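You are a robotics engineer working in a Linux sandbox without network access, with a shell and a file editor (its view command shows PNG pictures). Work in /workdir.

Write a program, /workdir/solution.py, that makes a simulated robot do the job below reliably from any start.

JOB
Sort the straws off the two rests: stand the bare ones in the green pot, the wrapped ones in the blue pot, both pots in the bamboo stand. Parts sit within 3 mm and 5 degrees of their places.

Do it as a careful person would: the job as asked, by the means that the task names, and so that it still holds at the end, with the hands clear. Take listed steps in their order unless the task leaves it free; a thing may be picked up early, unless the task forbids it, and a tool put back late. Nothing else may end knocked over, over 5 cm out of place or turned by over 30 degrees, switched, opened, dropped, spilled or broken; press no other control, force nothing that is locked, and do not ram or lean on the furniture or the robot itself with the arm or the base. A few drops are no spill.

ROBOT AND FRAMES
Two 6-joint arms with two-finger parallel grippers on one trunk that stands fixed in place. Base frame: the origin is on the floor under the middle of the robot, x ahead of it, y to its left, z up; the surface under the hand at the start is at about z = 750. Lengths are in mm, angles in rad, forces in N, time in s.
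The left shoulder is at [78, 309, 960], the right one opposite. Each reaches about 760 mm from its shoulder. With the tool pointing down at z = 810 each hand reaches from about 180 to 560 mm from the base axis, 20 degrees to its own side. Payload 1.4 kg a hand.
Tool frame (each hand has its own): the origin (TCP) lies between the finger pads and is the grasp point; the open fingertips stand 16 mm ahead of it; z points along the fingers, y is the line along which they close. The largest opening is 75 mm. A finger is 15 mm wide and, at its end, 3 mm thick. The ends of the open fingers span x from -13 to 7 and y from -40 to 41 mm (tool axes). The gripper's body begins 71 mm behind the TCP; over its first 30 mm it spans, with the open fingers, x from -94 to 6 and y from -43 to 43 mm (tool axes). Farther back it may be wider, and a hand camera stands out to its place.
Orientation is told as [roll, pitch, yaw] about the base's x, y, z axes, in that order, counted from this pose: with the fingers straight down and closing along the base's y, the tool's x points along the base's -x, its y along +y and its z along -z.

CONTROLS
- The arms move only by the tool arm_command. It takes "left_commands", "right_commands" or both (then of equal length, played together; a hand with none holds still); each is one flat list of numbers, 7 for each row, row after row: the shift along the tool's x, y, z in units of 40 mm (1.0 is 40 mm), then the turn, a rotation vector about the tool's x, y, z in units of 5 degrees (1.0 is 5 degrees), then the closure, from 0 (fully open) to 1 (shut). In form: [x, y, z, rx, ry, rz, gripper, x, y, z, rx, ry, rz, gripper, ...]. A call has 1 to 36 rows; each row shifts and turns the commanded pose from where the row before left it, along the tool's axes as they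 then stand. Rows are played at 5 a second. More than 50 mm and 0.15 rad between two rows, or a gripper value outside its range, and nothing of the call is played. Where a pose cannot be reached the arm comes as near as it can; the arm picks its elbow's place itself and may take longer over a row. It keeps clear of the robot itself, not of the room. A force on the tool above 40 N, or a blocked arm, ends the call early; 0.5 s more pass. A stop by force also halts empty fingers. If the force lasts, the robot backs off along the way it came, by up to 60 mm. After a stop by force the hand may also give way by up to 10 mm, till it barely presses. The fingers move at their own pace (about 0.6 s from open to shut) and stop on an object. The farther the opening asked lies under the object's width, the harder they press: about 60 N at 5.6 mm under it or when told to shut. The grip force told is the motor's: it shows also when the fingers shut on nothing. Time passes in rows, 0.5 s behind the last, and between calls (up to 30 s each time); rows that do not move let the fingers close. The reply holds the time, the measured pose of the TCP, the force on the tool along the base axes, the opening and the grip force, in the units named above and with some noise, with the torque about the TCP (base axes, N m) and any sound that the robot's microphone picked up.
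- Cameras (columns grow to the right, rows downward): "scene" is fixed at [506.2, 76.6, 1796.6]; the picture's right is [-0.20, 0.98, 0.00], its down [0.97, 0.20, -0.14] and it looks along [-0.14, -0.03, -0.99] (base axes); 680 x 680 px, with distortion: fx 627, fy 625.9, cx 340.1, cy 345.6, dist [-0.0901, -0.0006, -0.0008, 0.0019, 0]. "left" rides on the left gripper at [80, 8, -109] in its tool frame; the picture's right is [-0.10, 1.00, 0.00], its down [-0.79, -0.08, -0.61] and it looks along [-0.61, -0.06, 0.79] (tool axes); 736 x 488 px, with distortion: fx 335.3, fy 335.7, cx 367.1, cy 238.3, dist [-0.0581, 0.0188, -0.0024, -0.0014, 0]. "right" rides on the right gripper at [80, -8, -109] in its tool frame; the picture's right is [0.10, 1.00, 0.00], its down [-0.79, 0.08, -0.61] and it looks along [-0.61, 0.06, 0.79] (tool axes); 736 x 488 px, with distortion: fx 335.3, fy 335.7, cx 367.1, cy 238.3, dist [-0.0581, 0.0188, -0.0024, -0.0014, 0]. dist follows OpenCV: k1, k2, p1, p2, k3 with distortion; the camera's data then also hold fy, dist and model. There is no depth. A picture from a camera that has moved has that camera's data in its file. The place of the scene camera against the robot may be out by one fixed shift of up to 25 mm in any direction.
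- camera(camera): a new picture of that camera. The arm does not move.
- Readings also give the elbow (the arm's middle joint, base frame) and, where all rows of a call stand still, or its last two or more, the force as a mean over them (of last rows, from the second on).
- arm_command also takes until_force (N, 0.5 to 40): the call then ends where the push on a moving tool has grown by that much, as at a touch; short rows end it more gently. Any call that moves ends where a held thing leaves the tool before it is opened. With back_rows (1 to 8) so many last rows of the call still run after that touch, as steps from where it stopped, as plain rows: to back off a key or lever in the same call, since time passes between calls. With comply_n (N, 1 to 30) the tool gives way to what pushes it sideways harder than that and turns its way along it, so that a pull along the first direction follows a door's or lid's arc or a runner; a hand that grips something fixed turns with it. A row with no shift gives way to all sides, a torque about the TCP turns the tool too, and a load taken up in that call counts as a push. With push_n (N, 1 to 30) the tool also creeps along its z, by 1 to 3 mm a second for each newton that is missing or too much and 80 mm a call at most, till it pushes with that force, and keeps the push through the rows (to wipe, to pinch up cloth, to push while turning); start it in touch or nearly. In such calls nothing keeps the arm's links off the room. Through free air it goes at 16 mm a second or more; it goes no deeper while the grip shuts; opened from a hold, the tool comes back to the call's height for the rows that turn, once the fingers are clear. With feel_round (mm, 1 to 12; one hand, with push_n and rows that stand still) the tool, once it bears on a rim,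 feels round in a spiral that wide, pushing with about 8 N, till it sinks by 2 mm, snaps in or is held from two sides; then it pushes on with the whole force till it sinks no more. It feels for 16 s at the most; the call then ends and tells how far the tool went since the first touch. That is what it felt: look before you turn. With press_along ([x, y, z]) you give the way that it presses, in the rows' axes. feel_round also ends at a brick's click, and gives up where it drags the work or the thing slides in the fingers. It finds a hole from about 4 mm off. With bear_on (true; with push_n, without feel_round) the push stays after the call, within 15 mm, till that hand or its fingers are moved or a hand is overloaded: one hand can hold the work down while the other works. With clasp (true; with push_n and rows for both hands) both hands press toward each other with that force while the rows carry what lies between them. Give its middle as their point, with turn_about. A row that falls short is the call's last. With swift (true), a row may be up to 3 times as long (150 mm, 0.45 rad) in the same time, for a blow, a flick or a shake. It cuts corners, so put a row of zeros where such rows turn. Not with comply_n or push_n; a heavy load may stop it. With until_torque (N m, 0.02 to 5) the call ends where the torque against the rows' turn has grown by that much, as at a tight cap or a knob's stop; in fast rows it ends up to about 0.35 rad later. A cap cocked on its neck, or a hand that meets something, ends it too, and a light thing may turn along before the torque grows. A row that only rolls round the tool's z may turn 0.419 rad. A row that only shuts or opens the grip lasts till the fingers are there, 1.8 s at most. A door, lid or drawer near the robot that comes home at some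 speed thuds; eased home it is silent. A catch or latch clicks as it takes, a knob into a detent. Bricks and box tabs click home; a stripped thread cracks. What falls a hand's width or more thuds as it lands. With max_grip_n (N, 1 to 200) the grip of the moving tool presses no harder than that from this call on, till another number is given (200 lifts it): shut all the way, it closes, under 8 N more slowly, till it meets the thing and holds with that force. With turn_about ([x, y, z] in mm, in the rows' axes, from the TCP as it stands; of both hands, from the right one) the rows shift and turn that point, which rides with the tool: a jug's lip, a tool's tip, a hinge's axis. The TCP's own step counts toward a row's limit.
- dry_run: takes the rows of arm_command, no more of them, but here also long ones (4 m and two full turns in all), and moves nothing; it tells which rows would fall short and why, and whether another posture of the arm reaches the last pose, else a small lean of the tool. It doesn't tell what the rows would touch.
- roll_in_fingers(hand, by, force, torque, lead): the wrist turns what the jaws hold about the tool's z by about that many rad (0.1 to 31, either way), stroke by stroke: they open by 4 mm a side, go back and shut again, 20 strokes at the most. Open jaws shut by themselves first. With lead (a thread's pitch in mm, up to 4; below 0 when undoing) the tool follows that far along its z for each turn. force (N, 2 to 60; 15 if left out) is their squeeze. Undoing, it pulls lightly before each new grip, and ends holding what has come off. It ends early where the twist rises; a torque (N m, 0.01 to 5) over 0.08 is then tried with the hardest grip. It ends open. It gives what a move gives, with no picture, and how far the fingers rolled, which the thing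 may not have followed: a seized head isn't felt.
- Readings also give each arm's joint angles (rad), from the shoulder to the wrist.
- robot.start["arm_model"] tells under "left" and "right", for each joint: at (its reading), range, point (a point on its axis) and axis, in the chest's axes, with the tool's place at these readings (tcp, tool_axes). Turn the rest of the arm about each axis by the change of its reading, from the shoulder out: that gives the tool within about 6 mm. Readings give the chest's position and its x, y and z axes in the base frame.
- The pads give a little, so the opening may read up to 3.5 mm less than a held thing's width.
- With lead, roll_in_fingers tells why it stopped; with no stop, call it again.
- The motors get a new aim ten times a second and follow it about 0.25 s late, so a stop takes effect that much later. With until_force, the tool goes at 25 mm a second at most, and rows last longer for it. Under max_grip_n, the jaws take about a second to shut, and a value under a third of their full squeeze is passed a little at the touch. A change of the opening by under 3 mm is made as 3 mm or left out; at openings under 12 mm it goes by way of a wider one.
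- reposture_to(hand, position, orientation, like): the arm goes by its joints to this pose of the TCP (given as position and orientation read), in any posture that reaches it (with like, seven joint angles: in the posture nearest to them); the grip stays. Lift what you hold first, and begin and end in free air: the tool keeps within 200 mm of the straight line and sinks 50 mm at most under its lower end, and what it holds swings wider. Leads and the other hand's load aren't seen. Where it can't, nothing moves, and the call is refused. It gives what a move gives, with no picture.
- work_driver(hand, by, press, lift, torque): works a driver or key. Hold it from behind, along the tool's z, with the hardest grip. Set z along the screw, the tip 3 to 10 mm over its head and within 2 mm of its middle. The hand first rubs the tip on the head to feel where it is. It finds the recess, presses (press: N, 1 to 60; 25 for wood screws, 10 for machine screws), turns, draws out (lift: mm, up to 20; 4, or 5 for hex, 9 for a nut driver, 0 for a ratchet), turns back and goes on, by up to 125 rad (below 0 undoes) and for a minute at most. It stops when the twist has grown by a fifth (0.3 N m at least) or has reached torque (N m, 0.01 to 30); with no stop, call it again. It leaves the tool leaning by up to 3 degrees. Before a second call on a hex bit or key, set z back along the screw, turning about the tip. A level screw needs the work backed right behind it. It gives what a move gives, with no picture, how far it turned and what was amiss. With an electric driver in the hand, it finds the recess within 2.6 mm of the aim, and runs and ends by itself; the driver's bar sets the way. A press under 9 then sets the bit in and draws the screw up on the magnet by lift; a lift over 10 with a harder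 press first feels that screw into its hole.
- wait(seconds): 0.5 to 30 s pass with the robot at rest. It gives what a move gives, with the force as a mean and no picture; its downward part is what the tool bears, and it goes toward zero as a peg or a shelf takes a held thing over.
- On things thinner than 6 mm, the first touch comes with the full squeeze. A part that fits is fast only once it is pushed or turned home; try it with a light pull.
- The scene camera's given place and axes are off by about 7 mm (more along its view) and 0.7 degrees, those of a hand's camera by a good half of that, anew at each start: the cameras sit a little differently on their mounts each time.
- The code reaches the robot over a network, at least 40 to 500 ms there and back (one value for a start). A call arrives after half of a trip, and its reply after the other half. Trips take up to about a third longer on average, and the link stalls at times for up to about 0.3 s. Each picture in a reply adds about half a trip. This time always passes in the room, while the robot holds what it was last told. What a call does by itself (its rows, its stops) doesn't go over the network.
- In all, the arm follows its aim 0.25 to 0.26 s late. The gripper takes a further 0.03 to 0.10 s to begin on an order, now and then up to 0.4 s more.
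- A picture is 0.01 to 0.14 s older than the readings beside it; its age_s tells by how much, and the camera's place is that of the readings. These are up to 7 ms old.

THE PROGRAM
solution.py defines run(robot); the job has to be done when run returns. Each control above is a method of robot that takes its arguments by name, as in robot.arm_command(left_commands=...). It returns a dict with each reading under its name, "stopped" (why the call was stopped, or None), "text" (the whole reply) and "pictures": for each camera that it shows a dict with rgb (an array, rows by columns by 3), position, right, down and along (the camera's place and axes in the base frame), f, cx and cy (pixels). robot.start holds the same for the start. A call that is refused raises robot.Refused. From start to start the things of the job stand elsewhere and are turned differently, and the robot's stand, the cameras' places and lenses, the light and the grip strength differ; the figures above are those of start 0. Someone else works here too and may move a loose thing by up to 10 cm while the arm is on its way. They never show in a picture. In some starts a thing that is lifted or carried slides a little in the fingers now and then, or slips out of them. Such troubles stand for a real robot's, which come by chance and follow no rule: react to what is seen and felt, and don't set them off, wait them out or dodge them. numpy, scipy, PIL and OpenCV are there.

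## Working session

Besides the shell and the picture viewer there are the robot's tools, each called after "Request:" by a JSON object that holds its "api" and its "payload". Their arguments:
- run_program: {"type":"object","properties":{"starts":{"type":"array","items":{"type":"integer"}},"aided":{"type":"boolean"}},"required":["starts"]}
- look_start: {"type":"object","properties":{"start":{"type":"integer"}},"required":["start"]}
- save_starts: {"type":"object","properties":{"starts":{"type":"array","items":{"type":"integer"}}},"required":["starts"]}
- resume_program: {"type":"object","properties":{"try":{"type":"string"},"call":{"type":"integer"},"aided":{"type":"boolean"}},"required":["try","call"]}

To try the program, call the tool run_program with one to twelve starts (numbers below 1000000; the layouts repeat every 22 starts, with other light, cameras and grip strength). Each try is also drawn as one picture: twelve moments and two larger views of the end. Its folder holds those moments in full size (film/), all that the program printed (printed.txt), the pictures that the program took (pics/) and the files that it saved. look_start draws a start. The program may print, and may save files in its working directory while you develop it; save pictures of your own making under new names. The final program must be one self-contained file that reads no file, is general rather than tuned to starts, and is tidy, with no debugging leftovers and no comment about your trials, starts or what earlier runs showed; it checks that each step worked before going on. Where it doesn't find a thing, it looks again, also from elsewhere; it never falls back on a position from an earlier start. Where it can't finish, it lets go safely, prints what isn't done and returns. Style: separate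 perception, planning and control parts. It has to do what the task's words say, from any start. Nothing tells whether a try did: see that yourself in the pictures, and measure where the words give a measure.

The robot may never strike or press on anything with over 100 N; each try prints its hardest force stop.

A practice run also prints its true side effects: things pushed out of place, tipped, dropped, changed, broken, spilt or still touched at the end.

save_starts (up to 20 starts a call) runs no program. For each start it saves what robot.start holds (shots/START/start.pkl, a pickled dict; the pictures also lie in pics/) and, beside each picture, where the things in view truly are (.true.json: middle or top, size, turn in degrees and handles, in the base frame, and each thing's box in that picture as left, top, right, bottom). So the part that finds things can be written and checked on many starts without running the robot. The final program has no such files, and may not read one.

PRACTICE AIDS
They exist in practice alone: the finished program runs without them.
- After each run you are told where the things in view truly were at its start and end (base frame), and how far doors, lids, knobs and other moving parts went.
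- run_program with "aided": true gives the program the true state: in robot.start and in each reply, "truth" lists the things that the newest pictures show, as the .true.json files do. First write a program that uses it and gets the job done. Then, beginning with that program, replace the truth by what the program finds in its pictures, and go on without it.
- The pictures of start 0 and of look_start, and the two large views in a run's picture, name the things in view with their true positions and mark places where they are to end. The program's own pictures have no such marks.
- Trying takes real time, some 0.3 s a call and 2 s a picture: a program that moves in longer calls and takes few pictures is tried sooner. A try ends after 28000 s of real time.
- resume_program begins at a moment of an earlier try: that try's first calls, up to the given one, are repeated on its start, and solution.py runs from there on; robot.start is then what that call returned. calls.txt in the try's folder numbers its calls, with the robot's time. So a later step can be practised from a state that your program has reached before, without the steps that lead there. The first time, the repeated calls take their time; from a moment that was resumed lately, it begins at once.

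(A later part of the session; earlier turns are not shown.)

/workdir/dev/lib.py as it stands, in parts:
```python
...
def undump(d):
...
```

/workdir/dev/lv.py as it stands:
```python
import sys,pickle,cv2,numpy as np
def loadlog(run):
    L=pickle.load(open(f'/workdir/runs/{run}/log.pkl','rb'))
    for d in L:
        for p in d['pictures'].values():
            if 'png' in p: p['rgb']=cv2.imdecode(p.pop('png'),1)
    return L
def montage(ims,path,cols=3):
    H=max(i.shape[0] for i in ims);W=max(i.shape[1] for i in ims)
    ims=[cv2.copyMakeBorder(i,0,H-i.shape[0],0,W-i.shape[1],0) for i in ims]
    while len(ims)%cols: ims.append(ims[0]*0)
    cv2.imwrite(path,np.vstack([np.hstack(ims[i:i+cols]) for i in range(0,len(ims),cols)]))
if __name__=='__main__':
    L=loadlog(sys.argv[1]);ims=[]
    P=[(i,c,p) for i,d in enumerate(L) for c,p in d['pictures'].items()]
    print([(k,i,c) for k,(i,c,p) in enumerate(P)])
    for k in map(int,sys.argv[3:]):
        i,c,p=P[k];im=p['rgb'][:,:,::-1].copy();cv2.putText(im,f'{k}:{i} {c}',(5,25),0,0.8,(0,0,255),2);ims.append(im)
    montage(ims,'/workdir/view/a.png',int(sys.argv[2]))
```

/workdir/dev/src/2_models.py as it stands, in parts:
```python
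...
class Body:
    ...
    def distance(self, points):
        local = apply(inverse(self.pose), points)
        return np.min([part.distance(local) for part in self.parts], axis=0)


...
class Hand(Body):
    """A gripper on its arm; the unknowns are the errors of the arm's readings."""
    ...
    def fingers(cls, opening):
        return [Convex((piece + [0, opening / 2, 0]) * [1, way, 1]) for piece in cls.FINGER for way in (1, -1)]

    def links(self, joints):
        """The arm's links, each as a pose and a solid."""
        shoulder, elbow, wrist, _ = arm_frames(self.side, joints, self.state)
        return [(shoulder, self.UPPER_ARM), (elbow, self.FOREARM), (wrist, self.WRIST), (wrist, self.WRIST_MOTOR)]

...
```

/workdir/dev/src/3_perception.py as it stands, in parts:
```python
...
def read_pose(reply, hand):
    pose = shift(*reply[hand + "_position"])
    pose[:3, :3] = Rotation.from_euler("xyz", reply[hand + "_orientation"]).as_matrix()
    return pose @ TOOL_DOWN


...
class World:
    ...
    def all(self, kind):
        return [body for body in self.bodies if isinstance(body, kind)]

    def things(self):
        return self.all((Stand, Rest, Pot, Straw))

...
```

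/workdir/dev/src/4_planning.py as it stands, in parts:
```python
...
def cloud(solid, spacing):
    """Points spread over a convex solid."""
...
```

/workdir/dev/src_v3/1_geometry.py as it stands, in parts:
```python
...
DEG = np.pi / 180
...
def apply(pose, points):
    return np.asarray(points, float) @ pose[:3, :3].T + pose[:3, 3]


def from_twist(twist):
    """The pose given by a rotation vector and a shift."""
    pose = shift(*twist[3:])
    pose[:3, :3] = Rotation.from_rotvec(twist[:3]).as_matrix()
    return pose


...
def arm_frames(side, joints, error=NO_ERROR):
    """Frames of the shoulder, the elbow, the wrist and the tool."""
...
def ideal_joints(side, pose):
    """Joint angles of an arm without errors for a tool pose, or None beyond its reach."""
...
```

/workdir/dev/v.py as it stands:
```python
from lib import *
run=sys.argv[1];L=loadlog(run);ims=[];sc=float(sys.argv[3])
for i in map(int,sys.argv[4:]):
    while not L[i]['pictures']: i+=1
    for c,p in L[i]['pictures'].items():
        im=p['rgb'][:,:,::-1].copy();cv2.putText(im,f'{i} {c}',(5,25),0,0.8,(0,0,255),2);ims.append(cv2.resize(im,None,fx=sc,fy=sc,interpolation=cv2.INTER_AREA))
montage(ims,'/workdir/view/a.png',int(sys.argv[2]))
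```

```bash
cd /workdir/dev; head -c 29000 src/3_perception.py
```

```text
# ============================================================================
# Perception: pictures, the estimate of the world, and finding things
# ============================================================================


def spread(turns, shifts):
    """Standard deviations of a pose, from degrees and millimetres."""
    return np.r_[np.broadcast_to(turns, 3) * DEG, np.broadcast_to(shifts, 3)]


def picture_pose(picture):
    return from_axes([picture["right"], picture["down"], picture["along"]], picture["position"])


def read_pose(reply, hand):
    pose = shift(*reply[hand + "_position"])
    pose[:3, :3] = Rotation.from_euler("xyz", reply[hand + "_orientation"]).as_matrix()
    return pose @ TOOL_DOWN


class View:
    """A picture together with the camera that took it."""

    def __init__(self, picture, camera):
        self.lens, self.camera = picture, camera
        self.rgb = cv2.GaussianBlur(np.asarray(picture["rgb"], np.float32), (0, 0), 0.7)
        red, green, blue = np.moveaxis(self.rgb, -1, 0)
        self.channels = {GREY: (red + green + blue) / 3, WHITE: blue, EITHER: blue,
                         GREEN: 2 * (green - np.maximum(red, blue)), BLUE: 1.5 * blue - 2 * red}

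    def project(self, points):
        """Pixels of points in the world; far outside the picture for those that it cannot show."""
        local = apply(inverse(self.camera.pose), points)
        x, y = np.moveaxis(local[..., :2] / np.maximum(local[..., 2:], 1), -1, 0)
        k1, k2, p1, p2, _ = self.lens["dist"]
        square = x * x + y * y
        gain = 1 + k1 * square + k2 * square ** 2
        pixels = np.stack([self.lens["f"] * (x * gain + 2 * p1 * x * y + p2 * (square + 2 * x * x)) + self.lens["cx"],
                           self.lens["fy"] * (y * gain + 2 * p2 * x * y + p1 * (square + 2 * y * y)) + self.lens["cy"]], -1)
        return np.where(((local[..., 2] > 20) & (square < 2.2))[..., None], pixels, -1e3)

    def inside(self, pixels, border=4):
        return ((pixels > border) & (pixels < np.array(self.rgb.shape[1::-1]) - border - 1)).all(-1)

    def sample(self, channel, pixels):
        return map_coordinates(self.channels[channel], [pixels[..., 1], pixels[..., 0]], order=1, mode="nearest")

    def shows(self, points, hidden):
        """Which points fall in the picture, on pixels that are not hidden."""
        pixels = self.project(points)
        columns, rows = np.moveaxis(np.clip(pixels, 0, np.array(hidden.shape[::-1]) - 1).round().astype(int), -1, 0)
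        return self.inside(pixels) & ~hidden[rows, columns]

    def steps(self, pixels, normals, channels, reach):
        """The rise in brightness across each edge, at offsets up to the reach along its normal."""
        offsets = np.arange(-reach - 1, reach + 1.01, 0.5)
        tangents = normals[:, ::-1] * [1, -1]
        spots = (pixels[:, None, None] + offsets[:, None, None] * normals[:, None, None]
                 + np.array([-1.5, 0, 1.5])[:, None] * tangents[:, None, None])
        profiles = np.zeros(spots.shape[:2])
        for channel in np.unique(channels):
            profiles[channels == channel] = self.sample(int(channel), spots[channels == channel]).mean(-1)
        rises = profiles[:, 4:] - profiles[:, :-4]
        return offsets[2:-2], np.where(channels[:, None] == EITHER, abs(rises), rises)


class Outline:
    """The edges that some bodies should show in a view, and how they shift with the unknowns."""

    def __init__(self, world, view, bodies):
        eye = view.camera.place
        rows, owners = [], []
        for index, body in enumerate(bodies):
            pose = body.pose
            local = body.edges(apply(inverse(pose), eye))
            rows.append(np.hstack([apply(pose, local[:, :3]), local[:, 3:6] @ pose[:3, :3].T,
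                                   local[:, 6:9] @ pose[:3, :3].T, local[:, 9:], local[:, 2:3]]))
            owners += [index] * len(local)
        rows, owners = np.vstack(rows), np.array(owners, int)
        shown = world.visible(view, rows[:, :3], [bodies[index] for index in owners])
        rows, self.owners = rows[shown], owners[shown]
        points, self.channels = rows[:, :3], rows[:, 9]
        self.pixels = view.project(points)
        flow = np.stack([view.project(points + 0.1 * axis) - self.pixels for axis in np.eye(3)], -1) / 0.1
        self.normals = unit(np.einsum("nij,nj->ni", flow, rows[:, 3:6])[:, ::-1] * [1, -1])
        self.normals *= np.sign(np.einsum("ni,nij,nj->n", self.normals, flow, rows[:, 6:9]))[:, None]
        gradient = np.einsum("ni,nij->nj", self.normals, flow)
        self.jacobian = np.zeros((len(points), len(world.covariance)))
        for body, slot in world.slots().items():
            carried = np.array([body in other.lineage() for other in bodies], float)[self.owners]
            sign = carried - (body in view.camera.lineage())
            if sign.any():
                twists = np.hstack([np.cross(points - body.place, gradient), gradient])
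                self.jacobian[:, slot] = sign[:, None] * twists @ body.motion()
        # Each body may look thicker or thinner than its model, more so toward one end.
        swell = np.eye(len(bodies))[self.owners] * [body.slack for body in bodies] * np.linalg.norm(gradient, axis=1)[:, None]
        self.swell = np.hstack([swell, swell * rows[:, 10:] / 80])


class World:
    """A Kalman filter over the poses of all things and cameras and the errors of both arms."""

    EDGE_NOISE, EDGE_STEP, INLIER = 0.8, 7.0, 1.3

    def __init__(self, start):
        self.bodies, self.covariance = [], np.zeros((0, 0))
        self.random = np.random.default_rng(0)
        self.hands = {name: self.add(Hand(name), ERROR_SPREAD) for name in HANDS}
        self.note(start)
        scene = Body("scene", picture_pose(start["pictures"]["scene"]))
        self.cameras = {"scene": self.add(scene, spread(0.7, 14))}
        for name, hand in self.hands.items():
            mount = inverse(read_pose(start, name)) @ picture_pose(start["pictures"][name])
            self.cameras[name] = self.add(Body(name + " camera", mount, hand), spread(0.3, 3.5))

    def note(self, reply):
        for name, hand in self.hands.items():
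            hand.joints = np.delete(np.array(reply[name + "_joint angles"], float), 2)
            hand.opening = float(np.clip(reply[name + "_grip_width"], 0, FULL_OPENING))
            hand.grip = reply[name + "_finger_force"]

    def all(self, kind):
        return [body for body in self.bodies if isinstance(body, kind)]

    def things(self):
        return self.all((Stand, Rest, Pot, Straw))

    def other(self, hand):
        return next(other for other in self.hands.values() if other is not hand)

    def held(self, hand):
        return next((thing for thing in self.things() if thing.parent is hand), None)

    def slots(self):
        ends = np.cumsum([body.size for body in self.bodies])
        return {body: slice(end - body.size, end) for body, end in zip(self.bodies, ends)}

    def add(self, body, deviation):
        self.bodies.append(body)
        self.covariance = np.pad(self.covariance, (0, body.size))
        self.loosen(body, deviation)
        return body

    def remove(self, body):
        slot = self.slots()[body]
        self.covariance = np.delete(np.delete(self.covariance, slot, 0), slot, 1)
        self.bodies.remove(body)

    def loosen(self, body, deviation):
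        """Add to the doubt about a body. A held thing turns about the grasp point."""
        slot, root = self.slots()[body], np.diag(deviation)
        if isinstance(body.parent, Hand) and body in self.things():
            root[3:] += np.cross(root[:3].T, body.state[:3, 3]).T
        self.covariance[slot, slot] += root @ root.T + 1e-9 * np.eye(body.size)

    def put(self, body, pose, deviation, parent=None, source=None):
        """Give a body a new pose. It shares the errors of the source: the camera or hand that told the pose."""
        if body in self.bodies:
            self.remove(body)
        body.parent, body.state = parent, pose if parent is None else inverse(parent.pose) @ pose
        self.add(body, deviation)
        slots, sharing = self.slots(), np.eye(len(self.covariance))
        for link in source.lineage() if source else []:
            motion = link.motion()
            motion[3:] += np.cross(motion[:3].T, body.place - link.place).T
            sharing[slots[body], slots[link]] = motion * (deviation > 0)[:, None]
        self.covariance = sharing @ self.covariance @ sharing.T
        return body

    def snapshot(self):
        return {body: (body.state, body.parent) for body in self.bodies}, self.covariance.copy()

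    def restore(self, snapshot):
        self.bodies, self.covariance = list(snapshot[0]), snapshot[1].copy()
        for body, (state, parent) in snapshot[0].items():
            body.state, body.parent = state, parent

    def visible(self, view, points, owners=None):
        """Which points lie in the picture with nothing known in front of them."""
        shown = view.inside(view.project(points))
        eye = view.camera.place
        owners = [None] * len(points) if owners is None else owners
        solids = [(body, body.pose, part) for body in self.things() for part in body.parts]
        for hand in self.hands.values():
            own = view.camera.parent is hand
            pose = hand.pose
            solids += [(hand, pose, part) for part in (hand.parts[:-2] if own else hand.parts)]
            solids += [] if own else [(hand, *link) for link in hand.links(hand.joints)]
        for body, pose, part in solids:
            subject = shown & np.array([owner is not body and not isinstance(owner, Fingers) for owner in owners], bool)
            margin = 0.7 if not isinstance(body, Hand) else 1.5 if view.camera.parent is body else 6.0
            back = inverse(pose)
            shown[subject] = ~part.blocks(apply(back, points[subject]), apply(back, eye), margin)
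        return shown

    def observe(self, view, bodies=None):
        """Fit the estimate to a view. For each body in it, tell the share of its edges that was found."""
        bodies = self.things() if bodies is None else bodies
        if view.camera.parent is not None:
            self._renew_remainder(view.camera.parent)
        before = self.snapshot()
        shares = self._fit(view, bodies)
        missed = [body for body, share in shares.items() if share < FOUND]
        if missed:
            self.restore(before)
            others = [body for body in shares if body not in missed]
            if others:
                self._fit(view, others)
        return shares

    def _renew_remainder(self, hand):
        index = np.arange(len(self.covariance))[self.slots()[hand]][REMAINDER]
        self.covariance[index, :] = self.covariance[:, index] = 0
        self.covariance[index, index] = ERROR_SPREAD[REMAINDER] ** 2
        hand.state = np.r_[hand.state[:REMAINDER.start], NO_ERROR[REMAINDER]]

    def _fit(self, view, bodies):
        root = np.linalg.cholesky(self.covariance)
        slots, states = self.slots(), {body: body.state for body in self.bodies}

        def outline_at(guess):
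            step = root @ guess
            for body, slot in slots.items():
                body.state = body.moved(states[body], step[slot])
            return Outline(self, view, bodies)

        guess = np.zeros(len(root))
        outline = outline_at(guess)
        if len(outline.pixels) < 8:
            return {}
        for scale in (1.0, 0.3):
            if len(outline.pixels) >= 8:
                guess = guess + scale * self._search(view, outline, outline.jacobian @ root * scale)
                outline = outline_at(guess)
        swelling = np.zeros(2 * len(bodies))
        doubt = np.diag(np.r_[np.full(len(root), 0.01), swelling + 0.3])
        for width in (6.0, 4.0, 3.0, 2.5):
            slopes = np.hstack([outline.jacobian @ root, outline.swell])
            widths = np.minimum(np.hypot(width, 2 * np.sqrt(((slopes @ doubt) * slopes).sum(1))), 10)
            offsets, found = self._nearest_edges(view, outline, widths)
            step = np.zeros(len(doubt))
            for _ in range(5):
                weights = found / (1 + ((offsets - slopes @ step) * 4 / widths) ** 2) / self.EDGE_NOISE ** 2
                doubt = np.linalg.inv(slopes.T @ (slopes * weights[:, None]) + np.eye(len(doubt)))
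                step = doubt @ (slopes.T @ (weights * offsets) - np.r_[guess, swelling])
            guess, swelling = guess + step[:len(root)], swelling + step[len(root):]
            outline = outline_at(guess)
            outline.pixels += outline.normals * (outline.swell @ swelling)[:, None]
        covariance = root @ doubt[:len(root), :len(root)] @ root.T
        self.covariance = (covariance + covariance.T) / 2
        offsets, found = self._nearest_edges(view, outline, np.full(len(outline.pixels), 3.0))
        found &= abs(offsets) < self.INLIER
        return {body: found[outline.owners == index].mean() for index, body in enumerate(bodies)
                if (outline.owners == index).sum() >= 10}

    def _search(self, view, outline, slopes):
        """Seek, by ever narrower random draws, the step that lays the most edges on the picture's."""
        reach = int(min(3 * np.linalg.norm(slopes, axis=1).max(), 70))
        if reach < 4:
            return np.zeros(slopes.shape[1])
        offsets, steps = view.steps(outline.pixels, outline.normals, outline.channels, reach + 6)
        steps = np.clip(steps, 0, 30)
        ways = np.linalg.svd(slopes, full_matrices=False)[2][:10]
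        slopes, rows = slopes @ ways.T, np.arange(len(steps))
        mean, scatter = np.zeros(len(ways)), np.eye(len(ways))
        for blur in (9, 7, 5, 3, 2)[0 if reach > 15 else 2:]:
            support = gaussian_filter1d(maximum_filter1d(steps, 2 * blur + 1, axis=1), blur, axis=1)
            draws = self.random.multivariate_normal(mean, scatter, 2500 if reach > 15 else 600)
            columns = np.clip(((draws @ slopes.T - offsets[0]) * 2).round().astype(int), 0, len(offsets) - 1)
            scores = support[rows, columns].mean(1) - 0.02 * (draws ** 2).sum(1)
            best = draws[np.argsort(-scores)[:40]]
            mean, scatter = best[:10].mean(0), 1.5 * np.cov(best.T)
        return mean @ ways

    def _nearest_edges(self, view, outline, widths):
        offsets, steps = view.steps(outline.pixels, outline.normals, outline.channels, 12)
        peaks = (steps[:, 1:-1] >= steps[:, :-2]) & (steps[:, 1:-1] >= steps[:, 2:])
        nearness = np.exp(-0.5 * (offsets[1:-1] / widths[:, None]) ** 2)
        best = (steps[:, 1:-1] * peaks * nearness).argmax(1) + 1
        before, peak, after = (steps[np.arange(len(steps)), best + k] for k in (-1, 0, 1))
        offset = offsets[best] + 0.5 * np.clip(0.5 * (before - after) / np.minimum(before - 2 * peak + after, -1e-6), -1, 1)
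        return offset, (peak > self.EDGE_STEP) & (abs(offset) < 1.5 * widths)


FOUND, WELL_FOUND = 0.45, 0.6  # shares of its edges that show a thing to be where it was expected
ON_TABLE = spread((0, 0, 3), (6, 6, 0))
ON_STAND = spread((2, 2, 0), (6, 6, 1))
SET_DOWN = spread((1.5, 1.5, 0), 2)
IN_NOTCH = spread((0.1, 0, 0.4), (0.7, 6, 0.2))
FLAT, PROPPED = spread((0, 0, 2), (4, 4, 0)), spread((1.5, 1.5, 2), (5, 5, 2.5))
IN_FINGERS = spread((0.5, 1.5, 0.5), (1.5, 0.4, 1.5))
SLIP_OF_STRAW = spread((0, 6, 0), (0, 0, 1))
SLIP_OF_POT = spread((0.7, 2.5, 0.3), (3, 0.3, 2))
NUDGE = spread(0, (1, 1, 0))
STRAY_HINT, STRAY_PLAIN = 1.8, 3.5  # scores worth a closer look, if a straw is missing and if none is
WORK_AREA = ((200.0, 900.0), (-700.0, 700.0))
TOP_STEP, RIDGE_STEP = 2.5, 2.0  # mm to a pixel in views laid flat


def top_view(view, hidden, height, area, channel=GREY, step=TOP_STEP):
    """The view laid flat on a level plane: values, where they are not hidden, and the plane's points."""
    xs, ys = np.meshgrid(np.arange(*area[0], step), np.arange(*area[1], step), indexing="ij")
    points = np.stack([xs, ys, np.full(xs.shape, TABLE + height)], -1)
    return view.sample(channel, view.project(points)).astype(np.float32), view.shows(points, hidden), points


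def cover(world, view, things=()):
    """The pixels that the arms and the given things cover."""
    solids = [(thing.pose, part) for thing in things for part in thing.parts]
    for hand in world.hands.values():
        own = view.camera.parent is hand
        solids += [(hand.pose, part) for part in (hand.parts[:-3] if own else hand.parts)]
        solids += [] if own else hand.links(hand.joints)
    mask, back = np.zeros(view.rgb.shape[:2], np.uint8), inverse(view.camera.pose)
    for pose, part in solids:
        corners = apply(back @ pose, part.corners)
        if corners[:, 2].min() > 5:
            pixels = corners[:, :2] / corners[:, 2:] * view.lens["f"] + [view.lens["cx"], view.lens["cy"]]
            exact = view.project(apply(pose, part.corners))
            pixels = np.where(exact > -1e3, exact, pixels)
            cv2.fillConvexPoly(mask, cv2.convexHull(pixels.round().astype(np.int32)), 1)
    return cv2.dilate(mask, np.ones((5, 5), np.uint8)) > 0


def clutter(world):
    """The things that hide the table, or that could be taken for a stray straw."""
    return world.all((Pot, Straw)) + [Sheaf(pot) for pot in world.all(Pot) if pot.straws]


def ground_height(world, point):
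    """The height of what a pot would stand on at that point."""
    for stand in world.all(Stand):
        if np.linalg.norm((stand.holes() - point)[:, :2], axis=1).min() < 14:
            return TABLE + stand.HOLE_FLOOR
        if stand.distance(np.array([[*point[:2], TABLE + 10]]))[0] < 0:
            return TABLE + stand.HEIGHT
    return TABLE


def candidates(world, view, kind, area, count):
    """Poses on the table at which the view from above is most like that kind of thing."""
    rim = 60 if kind is Pot else 150
    area = [(low - rim, high + rim) for low, high in area]
    values, clear, points = top_view(view, cover(world, view), kind.PATTERN_HEIGHT, area, WHITE if kind is Pot else GREY)
    if not clear.any():
        return []
    values[~clear] = np.median(values[clear])
    values += world.random.normal(0, 3, values.shape).astype(np.float32)
    half = int(rim / TOP_STEP)
    xs, ys = np.mgrid[-half:half + 1, -half:half + 1] * TOP_STEP
    scores = []
    for angle in kind.PATTERN_TURNS:
        pattern, counts = kind.pattern(xs * np.cos(angle) + ys * np.sin(angle), ys * np.cos(angle) - xs * np.sin(angle))
        scores.append(cv2.matchTemplate(values, pattern.astype(np.float32), cv2.TM_CCOEFF_NORMED,
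                                        mask=counts.astype(np.float32)))
    scores, points = np.nan_to_num(scores), points[half:-half, half:-half]
    poses = []
    while len(poses) < count and scores.max() > 0.4:
        angle, row, column = np.unravel_index(scores.argmax(), scores.shape)
        poses.append(shift(*points[row, column, :2], TABLE) @ turn("z", kind.PATTERN_TURNS[angle]))
        scores[:, np.linalg.norm(points - points[row, column], axis=-1) < 45] = 0
    return poses


def try_pose(world, view, body, pose):
    """The share of its edges that a standing body shows near a rough pose, and the estimate that goes with it."""
    height = ground_height(world, pose[:3, 3]) if isinstance(body, Pot) else TABLE
    if body in world.bodies and pose[:3, 0] @ body.pose[:3, 0] < 0:
        pose = pose @ turn("z", np.pi)
    before, best = world.snapshot(), (0, None)
    for offset in (0, *body.NEAR_MISSES):
        world.put(body, shift(z=height - TABLE) @ pose @ shift(offset), ON_TABLE if height == TABLE else ON_STAND,
                  source=view.camera)
        share = world.observe(view, [body]).get(body, 0)
        if share > best[0]:
            best = share, world.snapshot()
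        world.restore(before)
        if not 0.3 < best[0] < 0.97:
            break
    return best


def locate(world, view, body, area=WORK_AREA):
    """Find a stand, a rest or a pot anywhere in the area, and enter it in the world."""
    rivals = [other.place for other in world.all(type(body)) if other is not body]
    best = FOUND + 0.1, None
    for pose in candidates(world, view, type(body), area, 3 + len(rivals)):
        if all(np.linalg.norm(pose[:2, 3] - place[:2]) > 60 for place in rivals):
            trial = try_pose(world, view, body, pose)
            if trial[0] > best[0] + (0.15 if best[1] else 0):
                best = trial
    if best[1]:
        world.restore(best[1])
    return best[1] is not None


def notch_contents(world, view, rest):
    """For each notch of a rest seen from above: "bare", "wrapped", "empty", or None where that is not plain."""
    contents, hidden = [], cover(world, view, [thing for thing in clutter(world) if thing.parent is not rest])
    for notch in rest.NOTCHES:
        line = np.array([[notch, y, rest.STRAW_HEIGHT] for y in np.linspace(-45, 45, 13)])
        points = apply(rest.pose, [line + [offset, 0, 0] for offset in (0, -11, 11)])
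        seen = view.shows(points[0], hidden)
        if seen.sum() < 5:
            contents.append(None)
            continue
        middle, *beside = view.sample(WHITE, view.project(points))[:, seen]
        ratio = np.median(middle / np.maximum(np.max(beside, axis=0), 1))
        contents.append("bare" if ratio < 0.78 else "wrapped" if ratio > 1.1 else "empty" if 0.92 < ratio < 1.07 else None)
    return contents


def wall_colour(world, view, pot):
    """GREEN or BLUE if the pot's wall clearly shows that colour in the view."""
    facing = bearing(apply(inverse(pot.pose), view.camera.place))
    points = apply(pot.pose, np.vstack([ring(pot.radius(z), z, facing + np.linspace(-0.6, 0.6, 5))
                                        for z in range(30, 125, 12)]))
    points = points[world.visible(view, points, [pot] * len(points))]
    if len(points) < 12:
        return None
    columns, rows = view.project(points).round().astype(int).T
    red, green, blue = np.median(view.rgb[rows, columns], axis=0) + 1
    if green > 1.2 * red and green > 1.1 * blue:
        return GREEN
    return BLUE if blue > 1.45 * red and blue > 1.15 * green else None


def fit_lengthwise(world, view, straw, reach):
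    """Slide a straw's estimate along its axis to where the view shows its ends."""
    along = np.arange(-straw.half - reach, straw.half + reach + 1)
    line = straw.place + along[:, None] * straw.axis
    across = (straw.radius + 3) * unit(np.cross(straw.axis, view.camera.place - straw.place))
    middle, *beside = straw.sign * view.sample(straw.channel, view.project(np.array([line, line + across, line - across])))
    shown = world.visible(view, line, [straw] * len(line))
    core = shown & (abs(along) < straw.half - reach)
    if core.sum() < 20:
        return
    # Where the ground is as dark or as bright as the straw, the view tells nothing.
    ground = np.max(beside, axis=0)
    expected = np.median(middle[core]) - ground
    weights = np.clip(expected / straw.contrast - 1, 0, 1) * shown
    evidence = weights * np.clip(4 * (middle - ground) / np.maximum(expected, 1) - 1, -1, 1)
    offsets = np.arange(-reach, reach + 1)
    scores = np.convolve(evidence, np.ones(int(2 * straw.half) + 1), "valid") - 0.25 * abs(offsets)
    straw.state = straw.state @ shift(z=offsets[scores.argmax()])


def fit_held(world, own, other, thing, slip):
    """Fit a held thing to the views of its own and the other hand. Tell the shares found.

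    It is sought as it was, then as if it had slid a little, then swung ever farther about the grasp.
    """
    before, axis, best = world.snapshot(), thing.axis, (-np.inf, None, None)
    wide = 1.5 * slip + spread(0.7, 1.5)
    trials = [(0, slip / 4, (own, other)), (0, slip, (own, other)), (0, slip, (other, own)), (0, wide, (own, other))]
    for swing, doubt, views in trials + [(swing, wide, (other, own)) for swing in (2, -2, 4, -4, -6)]:
        world.restore(before)
        thing.state = turn("y", swing * slip[1]) @ thing.state
        world.loosen(thing, doubt)
        shares = {view: world.observe(view) for view in views}
        turned = np.arccos(min(thing.axis @ axis, 1))
        score = (shares[own].get(thing, FOUND) + 2 * shares[other].get(thing, FOUND)) / 3 - 0.5 * turned
        if score > best[0] + 0.08:
            best = score, {**shares[own], **shares[other]}, world.snapshot()
        if best[0] > (0.85 if doubt is not wide else WELL_FOUND):
            break
    world.restore(best[2])
    return best[1]


def ridges(values, weights, angle, straw):
    """How much a line like that straw stands out at that angle, for each spot of a top view."""
    along, half = np.array([np.sin(angle), np.cos(angle)]), int(straw.half / RIDGE_STEP)
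    beside = [cv2.warpAffine(values, np.c_[np.eye(2), way * 7 / RIDGE_STEP * along[::-1] * [1, -1]],
                             values.shape[::-1], borderMode=cv2.BORDER_REPLICATE) for way in (1, -1)]
    if straw.wrapped:
        contrast = (values - np.maximum(*beside) - 15) / 2
    else:  # a shadow on a bright ground is not dark enough
        contrast = np.minimum(*beside) - values - 0.5 * np.maximum(values - 60, 0)
    kernel = np.zeros((2 * half + 1, 2 * half + 1), np.float32)
    cv2.line(kernel, *[tuple((half + way * half * along).round().astype(int).tolist()) for way in (1, -1)], 1)
    return cv2.filter2D((np.clip(contrast, -4, 16) * weights).astype(np.float32), -1, kernel / kernel.sum())


class Baseline:
    """The scene camera's picture of the table without stray straws, as far as it has been seen."""

    def __init__(self, view, hidden):
        self.view, self.hidden = view, hidden

    def extend(self, view, hidden):
        rgb = np.where(hidden[..., None], self.view.lens["rgb"], view.lens["rgb"])
        self.view, self.hidden = View(dict(view.lens, rgb=rgb), view.camera), self.hidden & hidden

    def follow(self, scene, before, after):
        """Allow for a thing that has moved, given the pixels that it covered before and after."""
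        before, after = (cv2.dilate(mask.astype(np.uint8), np.ones((13, 13))) > 0 for mask in (before, after))
        self.hidden = self.hidden | before
        self.extend(scene, ~after)

    def strays(self, world, scene, wrapped, unseen):
        """The likeliest straws of one kind that the scene shows and the baseline does not, with a score each.

        Spots that the baseline has not seen count with the weight given as unseen.
        """
        model = Straw(wrapped, None)
        flat = functools.partial(top_view, height=5.0, area=WORK_AREA, channel=model.channel, step=RIDGE_STEP)
        values, clear, points = flat(scene, cover(world, scene, clutter(world)))
        before, seen, _ = flat(self.view, self.hidden)
        weights = np.where(seen, 1.0, unseen)
        for rest in world.all(Rest):
            local, eye = (apply(inverse(rest.pose), spots) for spots in (points, scene.camera.place))
            plate = (abs(local[..., :2]) < (rest.HALF_X - 10, rest.RIB_OFFSET - 10)).all(-1)
            border = (abs(local[..., :2]) < (rest.HALF_X + 4, rest.HALF_Y + 4)).all(-1) & ~plate
            weights[plate], seen[plate] = 1, False
            weights[border & (wrapped | ~seen)] = 0
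            clear &= ~np.any([rib.blocks(local, eye, 3) for rib in rest.parts[1:]], axis=0)
        for straw in world.all(Straw):
            clear &= ~straw.beside(points)
        angles = np.arange(0, 180, 2.5) * DEG
        scores = np.array([ridges(values, clear * weights, angle, model)
                           - cv2.dilate(ridges(before, clear * weights * seen, angle, model), np.ones((3, 3))).clip(0)
                           for angle in angles])
        for _ in range(3):
            angle, row, column = np.unravel_index(scores.argmax(), scores.shape)
            straw = Straw(wrapped, shift(*points[row, column]) @ turn("z", angles[angle]) @ turn("y", np.pi / 2))
            score, scores[:, straw.beside(points, 2.0)] = scores.max(), 0
            yield score, straw
            scores[:, straw.beside(points)] = 0  # the caller may have measured it better


def bed(world, view, straw):
    """Enter a stray straw that the view showed, resting on whatever is under its line."""
    along, heading = np.arange(-straw.half, straw.half + 1, 3), bearing(straw.axis)
    line = straw.place * [1, 1, 0] + along[:, None] * ring(1.0, 0.0, [heading]) + TABLE * UP
    heights, ground = np.arange(1.0, Stand.HEIGHT), np.zeros(len(along))
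    for thing in world.all((Stand, Rest, Straw)):
        if thing is not straw:
            inside = thing.distance(line[:, None] + heights[:, None] * UP) < 0.5
            ground = np.maximum(ground, (inside * heights).max(1))
    slopes = np.linspace(-0.4, 0.4, 161)
    levels = (ground - slopes[:, None] * along).max(1) + 0.1 * abs(slopes)
    pose = (shift(*straw.place[:2], TABLE + levels.min() + straw.radius) @ turn("z", heading)
            @ turn("y", np.pi /
```

```bash
cd /workdir/dev; tail -c 1800 src/3_perception.py; cat lib.py t14.py t29.py harness.py; ls /workdir /workdir/tries 2>/dev/null | head -80
```

```text
 straw.radius) @ turn("z", heading)
            @ turn("y", np.pi / 2 - np.arctan(slopes[levels.argmin()])))
    world.put(straw, pose, PROPPED if ground.any() else FLAT, source=view.camera)


def runs_along(world, straw):
    """Whether a supposed straw is rather a rib or another straw."""
    line = np.linspace(*straw.ends(), 40)
    solids = [(rest.pose, rib) for rest in world.all(Rest) for rib in rest.parts[1:]]
    solids += [(other.pose, other.parts[0]) for other in world.all(Straw) if other is not straw]
    return any(np.mean(part.distance(apply(inverse(pose), line - 4 * UP)) < 1.5) > 0.5 for pose, part in solids)


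def name_pots(world, view, shares):
    """Give the pots that the view shows their colour."""
    for pot in world.all(Pot):
        colour = wall_colour(world, view, pot)
        if pot.colour is None and colour not in [other.colour for other in world.all(Pot)]:
            pot.colour, pot.name = colour, "green pot" if colour == GREEN else "blue pot"


def pinched(held):
    """The pose in the tool that a straw or a pot takes when the fingers close on it."""
    axis = unit(held[:3, 2] * [1, 0, 1])
    return from_axes([np.cross([0, 1, 0], axis), [0, 1, 0], axis], held[:3, 3] * [1, 0, 1])


def enters(straw, pot):
    """Whether the straw's lower end is inside the pot."""
    foot = min(apply(inverse(pot.pose), straw.ends()), key=lambda end: end[2])
    return foot[2] < pot.HEIGHT and np.hypot(foot[0], foot[1]) < pot.radius(foot[2]) + 6


def sits(pot, hole, tolerance):
    """Whether the pot stands upright in the hole, its middle that near the hole's axis."""
    offset = apply(pot.pose, pot.HEIGHT / 2 * UP) - hole - pot.HEIGHT / 2 * UP
    return np.hypot(offset[0], offset[1]) < tolerance and abs(offset[2]) < 3 and pot.axis[2] > np.cos(3 * DEG)


import sys,glob,pickle,json,time
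sys.path.insert(0,'/workdir/dev')
for f in sorted(glob.glob('/workdir/dev/src/*.py')): exec(compile(open(f).read(),f,'exec'))
np.set_printoptions(precision=2,suppress=True,linewidth=170)
from lv import montage,loadlog
def load(s): return pickle.load(open(f'/workdir/shots/{s}/start.pkl','rb'))
from trk import truth
def draw(world,view,bodies=None):
    im=np.clip(view.lens['rgb'],0,255).astype(np.uint8)[:,:,::-1].copy()
    o=Outline(world,view,bodies or world.things());d,f=world._nearest_edges(view,o,np.full(len(o.pixels),3.))
    for p,g in zip(o.pixels,f&(abs(d)<1.3)): cv2.circle(im,tuple((p*8).astype(int)),9,(0,255,0) if g else (0,0,255),-1,cv2.LINE_AA,3)
    return im
STANDS={0:(445,20),4:(395,-80),5:(495,-30),6:(495,-130),9:(445,-30),10:(495,-80),11:(495,-30),13:(495,-30),16:(445,20),17:(445,-130),21:(445,-30)}
RESTS={7:[(412,225,-90)],10:[(562,-325,-95)],11:[(565,-270,-95)],12:[(410,190,-90)],18:[(490,190,-90)],19:[(385,180,-90)],20:[(480,150,-90)]}
def trueworld(s):
    d=load(s);w=World(d);tr=truth(s%22)
    for h in w.hands.values(): h.joints=solve_joints(h.side,tool_pose([200,h.side*540,1000],h.side*60*DEG,10*DEG),NO_ERROR)
    if 'stand' not in tr: tr['stand']=('stand',np.r_[STANDS[s%22],-np.pi/2],None)
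    for x,y,a in RESTS.get(s%22,[]): tr['restL' if y>0 else 'restR']=('rest',np.array([x,y,a*DEG]),None)
    for k,(kind,p,ex) in tr.items():
        T=shift(p[0],p[1],TABLE)@turn('z',p[2])
        b=w.add({'stand':Stand,'rest':Rest}.get(kind,Pot)(k,T),ON_TABLE)
        if kind=='rest':
            for u,c in zip(Rest.NOTCHES,'bwbbwb' if k=='restL' else 'wbwbbw'): w.add(Straw(c=='w',shift(u,0,Rest.STRAW_HEIGHT)@turn('x',np.pi/2),b),ON_TABLE)
        if kind in('green','blue'): b.colour=GREEN if kind=='green' else BLUE
    return w
def undump(d):
    w=World.__new__(World);w.covariance=d['cov'].copy();w.random=np.random.default_rng(0);w.bodies=[]
    for k,v in d['bodies']:
        b=Straw(v['wrapped'],None) if k=='Straw' else globals()[k].__new__(globals()[k]);vars(b).update(v);w.bodies.append(b)
    for b in w.bodies:
        if isinstance(b.parent,int): b.parent=w.bodies[b.parent]
        if isinstance(b,Pot): b.straws=[Straw(x,None) for x in b.straws]
    w.hands={b.name:b for b in w.bodies if isinstance(b,Hand)}
    w.cameras={b.name.split()[0]:b for b in w.bodies if type(b) is Body}
    return w
def at(L,i):
    w=undump(L[i]['world']);c,p=next(iter(L[i]['pictures'].items()));return w,View(p,w.cameras[c])
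from lib import *
for run,i in (('009_start35',341),('009_start39',453)):
    L=loadlog(run);w,v=at(L,i);w.observe(v);w.note(L[i-2]) if 'left_joint angles' in L[i-2] else None
    h=w.hands['right'];print(run,h.place,h.joints,h.pose[:3,2],'left',w.hands['left'].place)
    for b in w.things(): print('  ',b.name,b.place)
    room=Room(w,h,75,other_postures=[w.hands['left'].joints])
    print('gap',room.gap(h.joints))
    def detail(j):
        tool=arm_frames(h.side,j,h.state)[3]
        return [round(room.gap_of(apply(tool,room.points)),1)]+[round(room.gap_of(apply(p,link_cloud(s))),1) for p,s in h.links(j)[1:]]
    print(detail(h.joints))
    for back in (0,20,40):
      for rise in (0,20,50,90,150):
        j=room.joints(raised(backed_off(h.pose,back),rise));print(back,rise,None if j is None else (j,detail(j)))
from lib import *
import os,re
rows=[]
for run in sorted(os.listdir('/workdir/runs')):
    if run<sys.argv[1]: continue
    lines=open(f'/workdir/runs/{run}/dev.txt').read().split('\n');L=pickle.load(open(f'/workdir/runs/{run}/log.pkl','rb'))
    for l in lines:
        m=re.match(r'\s+(\d+) (left|right) .*lean (-?[\d.]+)',l)
        if not m: continue
        i=int(m[1])
        if not L[i-1]['pictures']: continue
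        k=i-1;J=[j for j in range(k-5,k) if 'max_grip_n' in L[j]['args']]
        if not J: continue
        j=J[0];w=undump(L[k]['world']);s=next(x for x in w.things() if isinstance(x.parent,Hand));l0=footward(s.state)[1]/DEG;h=s.parent;n=h.name
        d=float(m[3])-l0
        P=[read_pose(L[q],n) for q in (j-1,j,j+1)]
        tw=to_twist(inverse(P[0])@P[1]);
        # commanded path
        room=Room(w,h,7);pts=load_cloud(s,s.state);g=[];corr=h.pose@inverse(read_pose(L[k-1],n))
        for q in range(j+2,k):
            c=L[q]['args'].get(n+'_commands')
            if not c: continue
            T=read_pose(L[q-1],n)
            for r in np.array(c).reshape(-1,7):
                T=T@from_twist(np.r_[r[3:6]*5*DEG,r[:3]*40]);jj=ideal_joints(h.side,T)
                if jj is not None: g.append(room.gap_of(apply(arm_frames(h.side,jj,h.state)[3],pts)))
        g=np.array(g+[99]);dz=P[1][2,3]-P[0][2,3]
        rows.append((d,l0,dz,tw[1]/DEG,g.min(),g.argmin()/len(g),s.half-np.linalg.norm(s.state[:3,3]),L[j][n+'_finger_force'],L[j][n+'_grip_width'],L[k-1][n+'_finger_force'],L[k-1][n+'_grip_width']))
        if abs(d)>2.7: print(run,i,s.name[0],np.round(rows[-1],1))
R=np.array(rows);print(len(R));print(np.percentile(R,[0,10,50,90,100],axis=0).round(1));ok=abs(R[:,0])<20;print(np.corrcoef(R[ok].T)[0].round(2))
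import pickle,sys,traceback,time,copy
np.set_printoptions(precision=1,suppress=True,linewidth=170)
LOG=open('dev.txt','w')
def log(*a): print(*a,file=LOG,flush=True)
LIMIT=900
class Tap:
    def __init__(s,robot):
        s.r=robot;s.start=robot.start;s.Refused=robot.Refused;s.log=[];s.truth=None;s.job=None;s.rec('start',{},robot.start)
    def rec(s,name,args,r):
        d={k:v for k,v in r.items() if k!='pictures'};d['pictures']={}
        for c,p in r.get('pictures',{}).items():
            p=dict(p);p['png']=cv2.imencode('.png',p.pop('rgb'))[1];d['pictures'][c]=p
        d['call']=name;d['args']=args;s.log.append(d)
        if s.job and r.get('pictures'): d['world']=dump(s.job.world)
        if 'truth' in r and r['pictures']: s.truth=r['truth']+(s.log[-2].get('truth',[]) if len(s.log)>1 and s.log[-2]['pictures'] else [])
        extra=[l for l in r['text'].split('\n') if not l.startswith(('left_','right_','clock','chest','truth','left joints','right joints','hardest press','stops so far')) and l.strip()]
        if name=='arm_command' and (extra or r['stopped']): log('   #',len(s.log)-1,r['stopped'],extra)
    def __getattr__(s,name):
        def f(**a):
            if len(s.log)>LIMIT: raise RuntimeError('call limit')
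            r=getattr(s.r,name)(**a);s.rec(name,a,r);return r
        return f
def dump(w):
    B=list(w.bodies)
    return dict(cov=w.covariance.copy(),bodies=[(type(b).__name__,{k:(B.index(v) if k=='parent' and v in B else [x.wrapped for x in v] if k=='straws' else copy.copy(v)) for k,v in vars(b).items() if k!='parts'}) for b in B])
def wrap(cls,name,before=None,after=None):
    f=getattr(cls,name)
    def g(s,*a,**k):
        if before: before(s,*a,**k)
        r=f(s,*a,**k)
        if after: after(s,r,*a,**k)
        return r
    setattr(cls,name,g)
_run=run
def run(robot):
    tap=Tap(robot);N=lambda:len(tap.log)-1
    def near(b,T=None):
        T=T or tap.truth
        if not T: return ''
        c=apply(b.pose,[0,0,74.2]) if isinstance(b,Pot) else b.place
        k='paper pot' if isinstance(b,Pot) else 'sleeved' if b.wrapped else 'bare'
        t=min([x for x in T if k in x['name']],key=lambda x:np.linalg.norm(x['centre']-c),default=None)
        return '' if t is None else 'true-est %s tilt %d/%.1f'%(t['centre']-c,min(t['tilt'],180-t['tilt']),np.arccos(min(1,abs(b.axis[2])))/DEG)
    def looked(s,sh,needed):
        held=[t for t in s.world.things() if isinstance(t.parent,Hand)]
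        show=[t for t in sh if t in needed or t in held or sh[t]<FOUND]
        log(' ',N(),*tap.log[-1]['pictures'],' '.join('%s%s=%.2f'%('*'*(t in held),t.name.replace(' ','_'),sh[t]) for t in show),*[('lean %.1f '%(footward(t.state)[1]/DEG) if isinstance(t,Straw) and t in held else '')+near(t) for t in held+[t for t in needed if isinstance(t,(Pot,Straw))]])
    wrap(Job,'__init__',after=lambda s,r,*a:setattr(tap,'job',s))
    wrap(Crew,'verify',before=looked)
    wrap(Job,'sort',before=lambda s,m,p:log('SORT',N(),m.hand.name,m.straw.name,'drop',m.drop,'relay'*bool(m.berth),'t=%.0f'%time.process_time()))
    wrap(Arm,'shut',after=lambda s,r,*a:log('  shut',N(),s.hand.opening,tap.log[-1][s.name+'_finger_force']))
    wrap(Job,'move_pot',before=lambda s,m:log('POT',N(),m.pot.name,m.hand.name,m.place),after=lambda s,r,m:log('  placed',apply(m.pot.pose,[0,0,74.2])-[0,0,74.2]-min([m.place] if m.place[2]<754 else s.world.all(Stand)[0].holes(),key=lambda h:np.linalg.norm(h-m.place))))
    wrap(Crew,'take_stock',before=lambda s:log('STOCK',N()),after=lambda s,r:log('  stock',len(s.world.all(Straw)),s.lost))
    wrap(Crew,'confirm',after=lambda s,r,st:log('  stray',N(),st.name,st.place,r,near(st)))
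    wrap(Crew,'find',after=lambda s,r,t,v:log('  found',t.name,t.place))
    wrap(Job,'free_hands',before=lambda s:log('RECOVER',N()))
    _T=Trouble.__init__
    Trouble.__init__=lambda s,m:(_T(s,m),log('TROUBLE',N(),m))[0]
    sc=Baseline.strays
    def sc2(*a):
        for x,t in sc(*a): log('  cand',a[3],'%.1f'%x,t.place[:2].round());yield x,t
    Baseline.strays=sc2
    if 'inject' in globals(): inject(tap)
    try: _run(tap)
    except Exception: log(traceback.format_exc());print(traceback.format_exc()[-600:])
    finally:
        log('cpu %.0f calls %d'%(time.process_time(),N()));pickle.dump(tap.log,open('log.pkl','wb'))
/workdir:
dev
pics
runs
shots
solution.py
start0
view
```

```bash
cd /workdir/dev; cat > t30.py <<'E'
from lib import *
run,n,k,a,b=sys.argv[1],sys.argv[2],*map(int,sys.argv[3:6])
L=loadlog(run);w=undump(L[k]['world']);h=w.hands[n]
for t in w.things():
    if isinstance(t,Pot): print(t.name,t.place,len(t.straws))
names=['fing']*4+['body','motors','lens','stalk']
for q in range(a,b+1):
    c=L[q]['args'].get(n+'_commands')
    if not c: continue
    p=q-1
    while n+'_position' not in L[p]: p-=1
    T=read_pose(L[p],n);print('call',q,L[q]['text'].split('\n')[0][:80],[l for l in L[q]['text'].split('\n') if 'heard' in l or 'hardest' in l])
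    for r in np.array(c).reshape(-1,7):
        T=T@from_twist(np.r_[r[3:6]*5*DEG,r[:3]*40]);jj=ideal_joints(h.side,T)
        tool=arm_frames(h.side,jj,h.state)[3]
        out=[]
        for t in w.all(Pot):
            parts=Hand.fingers(27)+[Hand.BODY,Hand.MOTORS,Hand.LENS,Hand.STALK]
            g=[t.distance(apply(tool,cloud(p_,8))).min() for p_ in parts]+[t.distance(apply(P,cloud(s_,12))).min() for P,s_ in h.links(jj)[1:]]
            out.append('%s %s %.0f'%(t.name,(names+['fore','wrist','wmotor'])[np.argmin(g)],min(g)))
        print(tool[:3,3].round(),tool[:3,2],jj,out)
E
python t30.py 012_start93 left 98 99 101; python v.py 012_start93 2 0.8 97 98 102 103
```

```text
green pot [644.27 -80.99 750.  ] 3
blue pot [708.99  49.93 750.  ] 0
call 99 clock: 231.8 []
[642. -80. 991.] [ 0.79 -0.51  0.34] [ 0.59  1.01  1.42 -1.26  1.61  0.02] ['green pot lens 29', 'blue pot body 61']
[642. -80. 991.] [ 0.79 -0.51  0.34] [ 0.59  1.01  1.42 -1.26  1.61  0.02] ['green pot lens 29', 'blue pot body 61']
[642. -80. 991.] [ 0.79 -0.51  0.34] [ 0.59  1.01  1.42 -1.26  1.61  0.02] ['green pot lens 29', 'blue pot body 61']
call 100 clock: 233.8 []
[636. -76. 996.] [ 0.79 -0.51  0.34] [ 0.59  0.98  1.47 -1.27  1.6   0.02] ['green pot lens 35', 'blue pot body 64']
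[ 628.  -71. 1003.] [ 0.79 -0.51  0.34] [ 0.59  0.92  1.54 -1.29  1.6   0.02] ['green pot lens 45', 'blue pot body 71']
[ 618.  -65. 1011.] [ 0.79 -0.52  0.34] [ 0.59  0.87  1.61 -1.3   1.6   0.02] ['green pot lens 56', 'blue pot body 80']
[ 609.  -59. 1018.] [ 0.79 -0.52  0.34] [ 0.59  0.82  1.67 -1.31  1.6   0.02] ['green pot lens 65', 'blue pot body 87']
[ 604.  -55. 1023.] [ 0.79 -0.52  0.34] [ 0.59  0.79  1.71 -1.32  1.6   0.02] ['green pot lens 72', 'blue pot body 92']
[ 604.  -55. 1023.] [ 0.79 -0.52  0.34] [ 0.59  0.79  1.71 -1.32  1.6   0.02] ['green pot lens 72', 'blue pot body 92']
call 101 clock: 241.4 []
[ 596.  -51. 1027.] [ 0.79 -0.52  0.33] [ 0.59  0.75  1.75 -1.32  1.61  0.02] ['green pot lens 80', 'blue pot body 96']
[ 585.  -43. 1042.] [ 0.79 -0.51  0.33] [ 0.59  0.67  1.82 -1.31  1.61  0.02] ['green pot lens 93', 'blue pot body 109']
[ 572.  -35. 1055.] [ 0.79 -0.51  0.33] [ 0.59  0.59  1.89 -1.29  1.61  0.02] ['green pot lens 108', 'blue pot body 122']
[ 563.  -29. 1063.] [ 0.8  -0.51  0.32] [ 0.59  0.54  1.94 -1.29  1.61  0.02] ['green pot lens 118', 'blue pot body 130']
[ 563.  -29. 1063.] [ 0.8  -0.51  0.32] [ 0.59  0.54  1.94 -1.29  1.61  0.02] ['green pot lens 118', 'blue pot body 130']
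[ 571.  -25. 1055.] [ 0.81 -0.51  0.28] [ 0.58  0.54  1.92 -1.23  1.61  0.02] ['green pot lens 119', 'blue pot body 125']
[ 579.  -20. 1045.] [ 0.83 -0.5   0.23] [ 0.56  0.55  1.9  -1.16  1.61  0.02] ['green pot body 119', 'blue pot body 119']
[ 588.  -13. 1033.] [ 0.85 -0.5   0.17] [ 0.55  0.55  1.88 -1.09  1.61  0.03] ['green pot body 113', 'blue pot body 113']
[ 597.   -5. 1020.] [ 0.87 -0.48  0.11] [ 0.53  0.56  1.86 -1.    1.61  0.03] ['green pot body 106', 'blue pot body 105']
[ 605.    5. 1006.] [ 0.88 -0.47  0.03] [ 0.5   0.56  1.83 -0.9   1.61  0.03] ['green pot body 98', 'blue pot body 97']
[613.  17. 991.] [ 0.89 -0.44 -0.05] [ 0.48  0.57  1.8  -0.79  1.61  0.04] ['green pot fing 85', 'blue pot fing 85']
[619.  31. 976.] [ 0.9  -0.42 -0.13] [ 0.46  0.58  1.76 -0.68  1.61  0.04] ['green pot fing 69', 'blue pot fing 68']
[623.  46. 961.] [ 0.89 -0.39 -0.22] [ 0.43  0.58  1.73 -0.57  1.61  0.05] ['green pot fing 61', 'blue pot fing 52']
[625.  62. 946.] [ 0.88 -0.35 -0.31] [ 0.41  0.59  1.69 -0.45  1.61  0.05] ['green pot fing 76', 'blue pot fing 36']
[625.  79. 932.] [ 0.86 -0.32 -0.39] [ 0.38  0.6   1.66 -0.33  1.62  0.06] ['green pot body 93', 'blue pot fing 31']
[622.  97. 919.] [ 0.83 -0.28 -0.48] [ 0.35  0.6   1.62 -0.21  1.62  0.06] ['green pot body 98', 'blue pot fing 36']
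[617. 115. 908.] [ 0.79 -0.24 -0.56] [ 0.33  0.61  1.59 -0.09  1.62  0.07] ['green pot body 106', 'blue pot fing 49']
[610. 133. 898.] [ 0.75 -0.21 -0.63] [0.3  0.62 1.55 0.03 1.62 0.07] ['green pot body 114', 'blue pot fing 62']
[602. 150. 890.] [ 0.7  -0.17 -0.7 ] [0.28 0.63 1.52 0.15 1.62 0.08] ['green pot body 129', 'blue pot fing 70']
[592. 166. 884.] [ 0.64 -0.14 -0.75] [0.25 0.63 1.49 0.26 1.62 0.08] ['green pot body 144', 'blue pot fing 76']
[581. 181. 880.] [ 0.58 -0.11 -0.8 ] [0.23 0.64 1.46 0.36 1.62 0.08] ['green pot body 159', 'blue pot body 80']
[570. 195. 877.] [ 0.53 -0.08 -0.85] [0.21 0.64 1.43 0.46 1.62 0.09] ['green pot body 173', 'blue pot body 80']
[559. 207. 876.] [ 0.47 -0.06 -0.88] [0.19 0.65 1.4  0.55 1.62 0.09] ['green pot body 186', 'blue pot body 90']
[549. 218. 876.] [ 0.42 -0.04 -0.91] [0.17 0.65 1.38 0.63 1.62 0.09] ['green pot body 197', 'blue pot body 102']
[540. 226. 876.] [ 0.37 -0.03 -0.93] [0.16 0.66 1.36 0.7  1.62 0.1 ] ['green pot body 207', 'blue pot body 112']
[532. 233. 877.] [ 0.33 -0.02 -0.94] [0.14 0.66 1.34 0.75 1.62 0.1 ] ['green pot body 215', 'blue pot body 120']
[532. 233. 877.] [ 0.33 -0.02 -0.94] [0.14 0.66 1.34 0.75 1.62 0.1 ] ['green pot body 215', 'blue pot body 120']
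[543. 232. 868.] [ 0.33 -0.02 -0.94] [0.14 0.72 1.29 0.75 1.62 0.1 ] ['green pot body 212', 'blue pot body 113']
[558. 230. 853.] [ 0.33 -0.02 -0.94] [0.14 0.8  1.2  0.75 1.62 0.1 ] ['green pot body 208', 'blue pot body 104']
[572. 228. 838.] [ 0.33 -0.02 -0.94] [0.14 0.88 1.12 0.76 1.62 0.1 ] ['green pot body 205', 'blue pot body 96']
[581. 227. 827.] [ 0.33 -0.02 -0.94] [0.14 0.93 1.07 0.76 1.62 0.1 ] ['green pot body 203', 'blue pot body 91']
[581. 227. 827.] [ 0.33 -0.02 -0.94] [0.14 0.93 1.07 0.76 1.62 0.1 ] ['green pot body 203', 'blue pot body 91']
```

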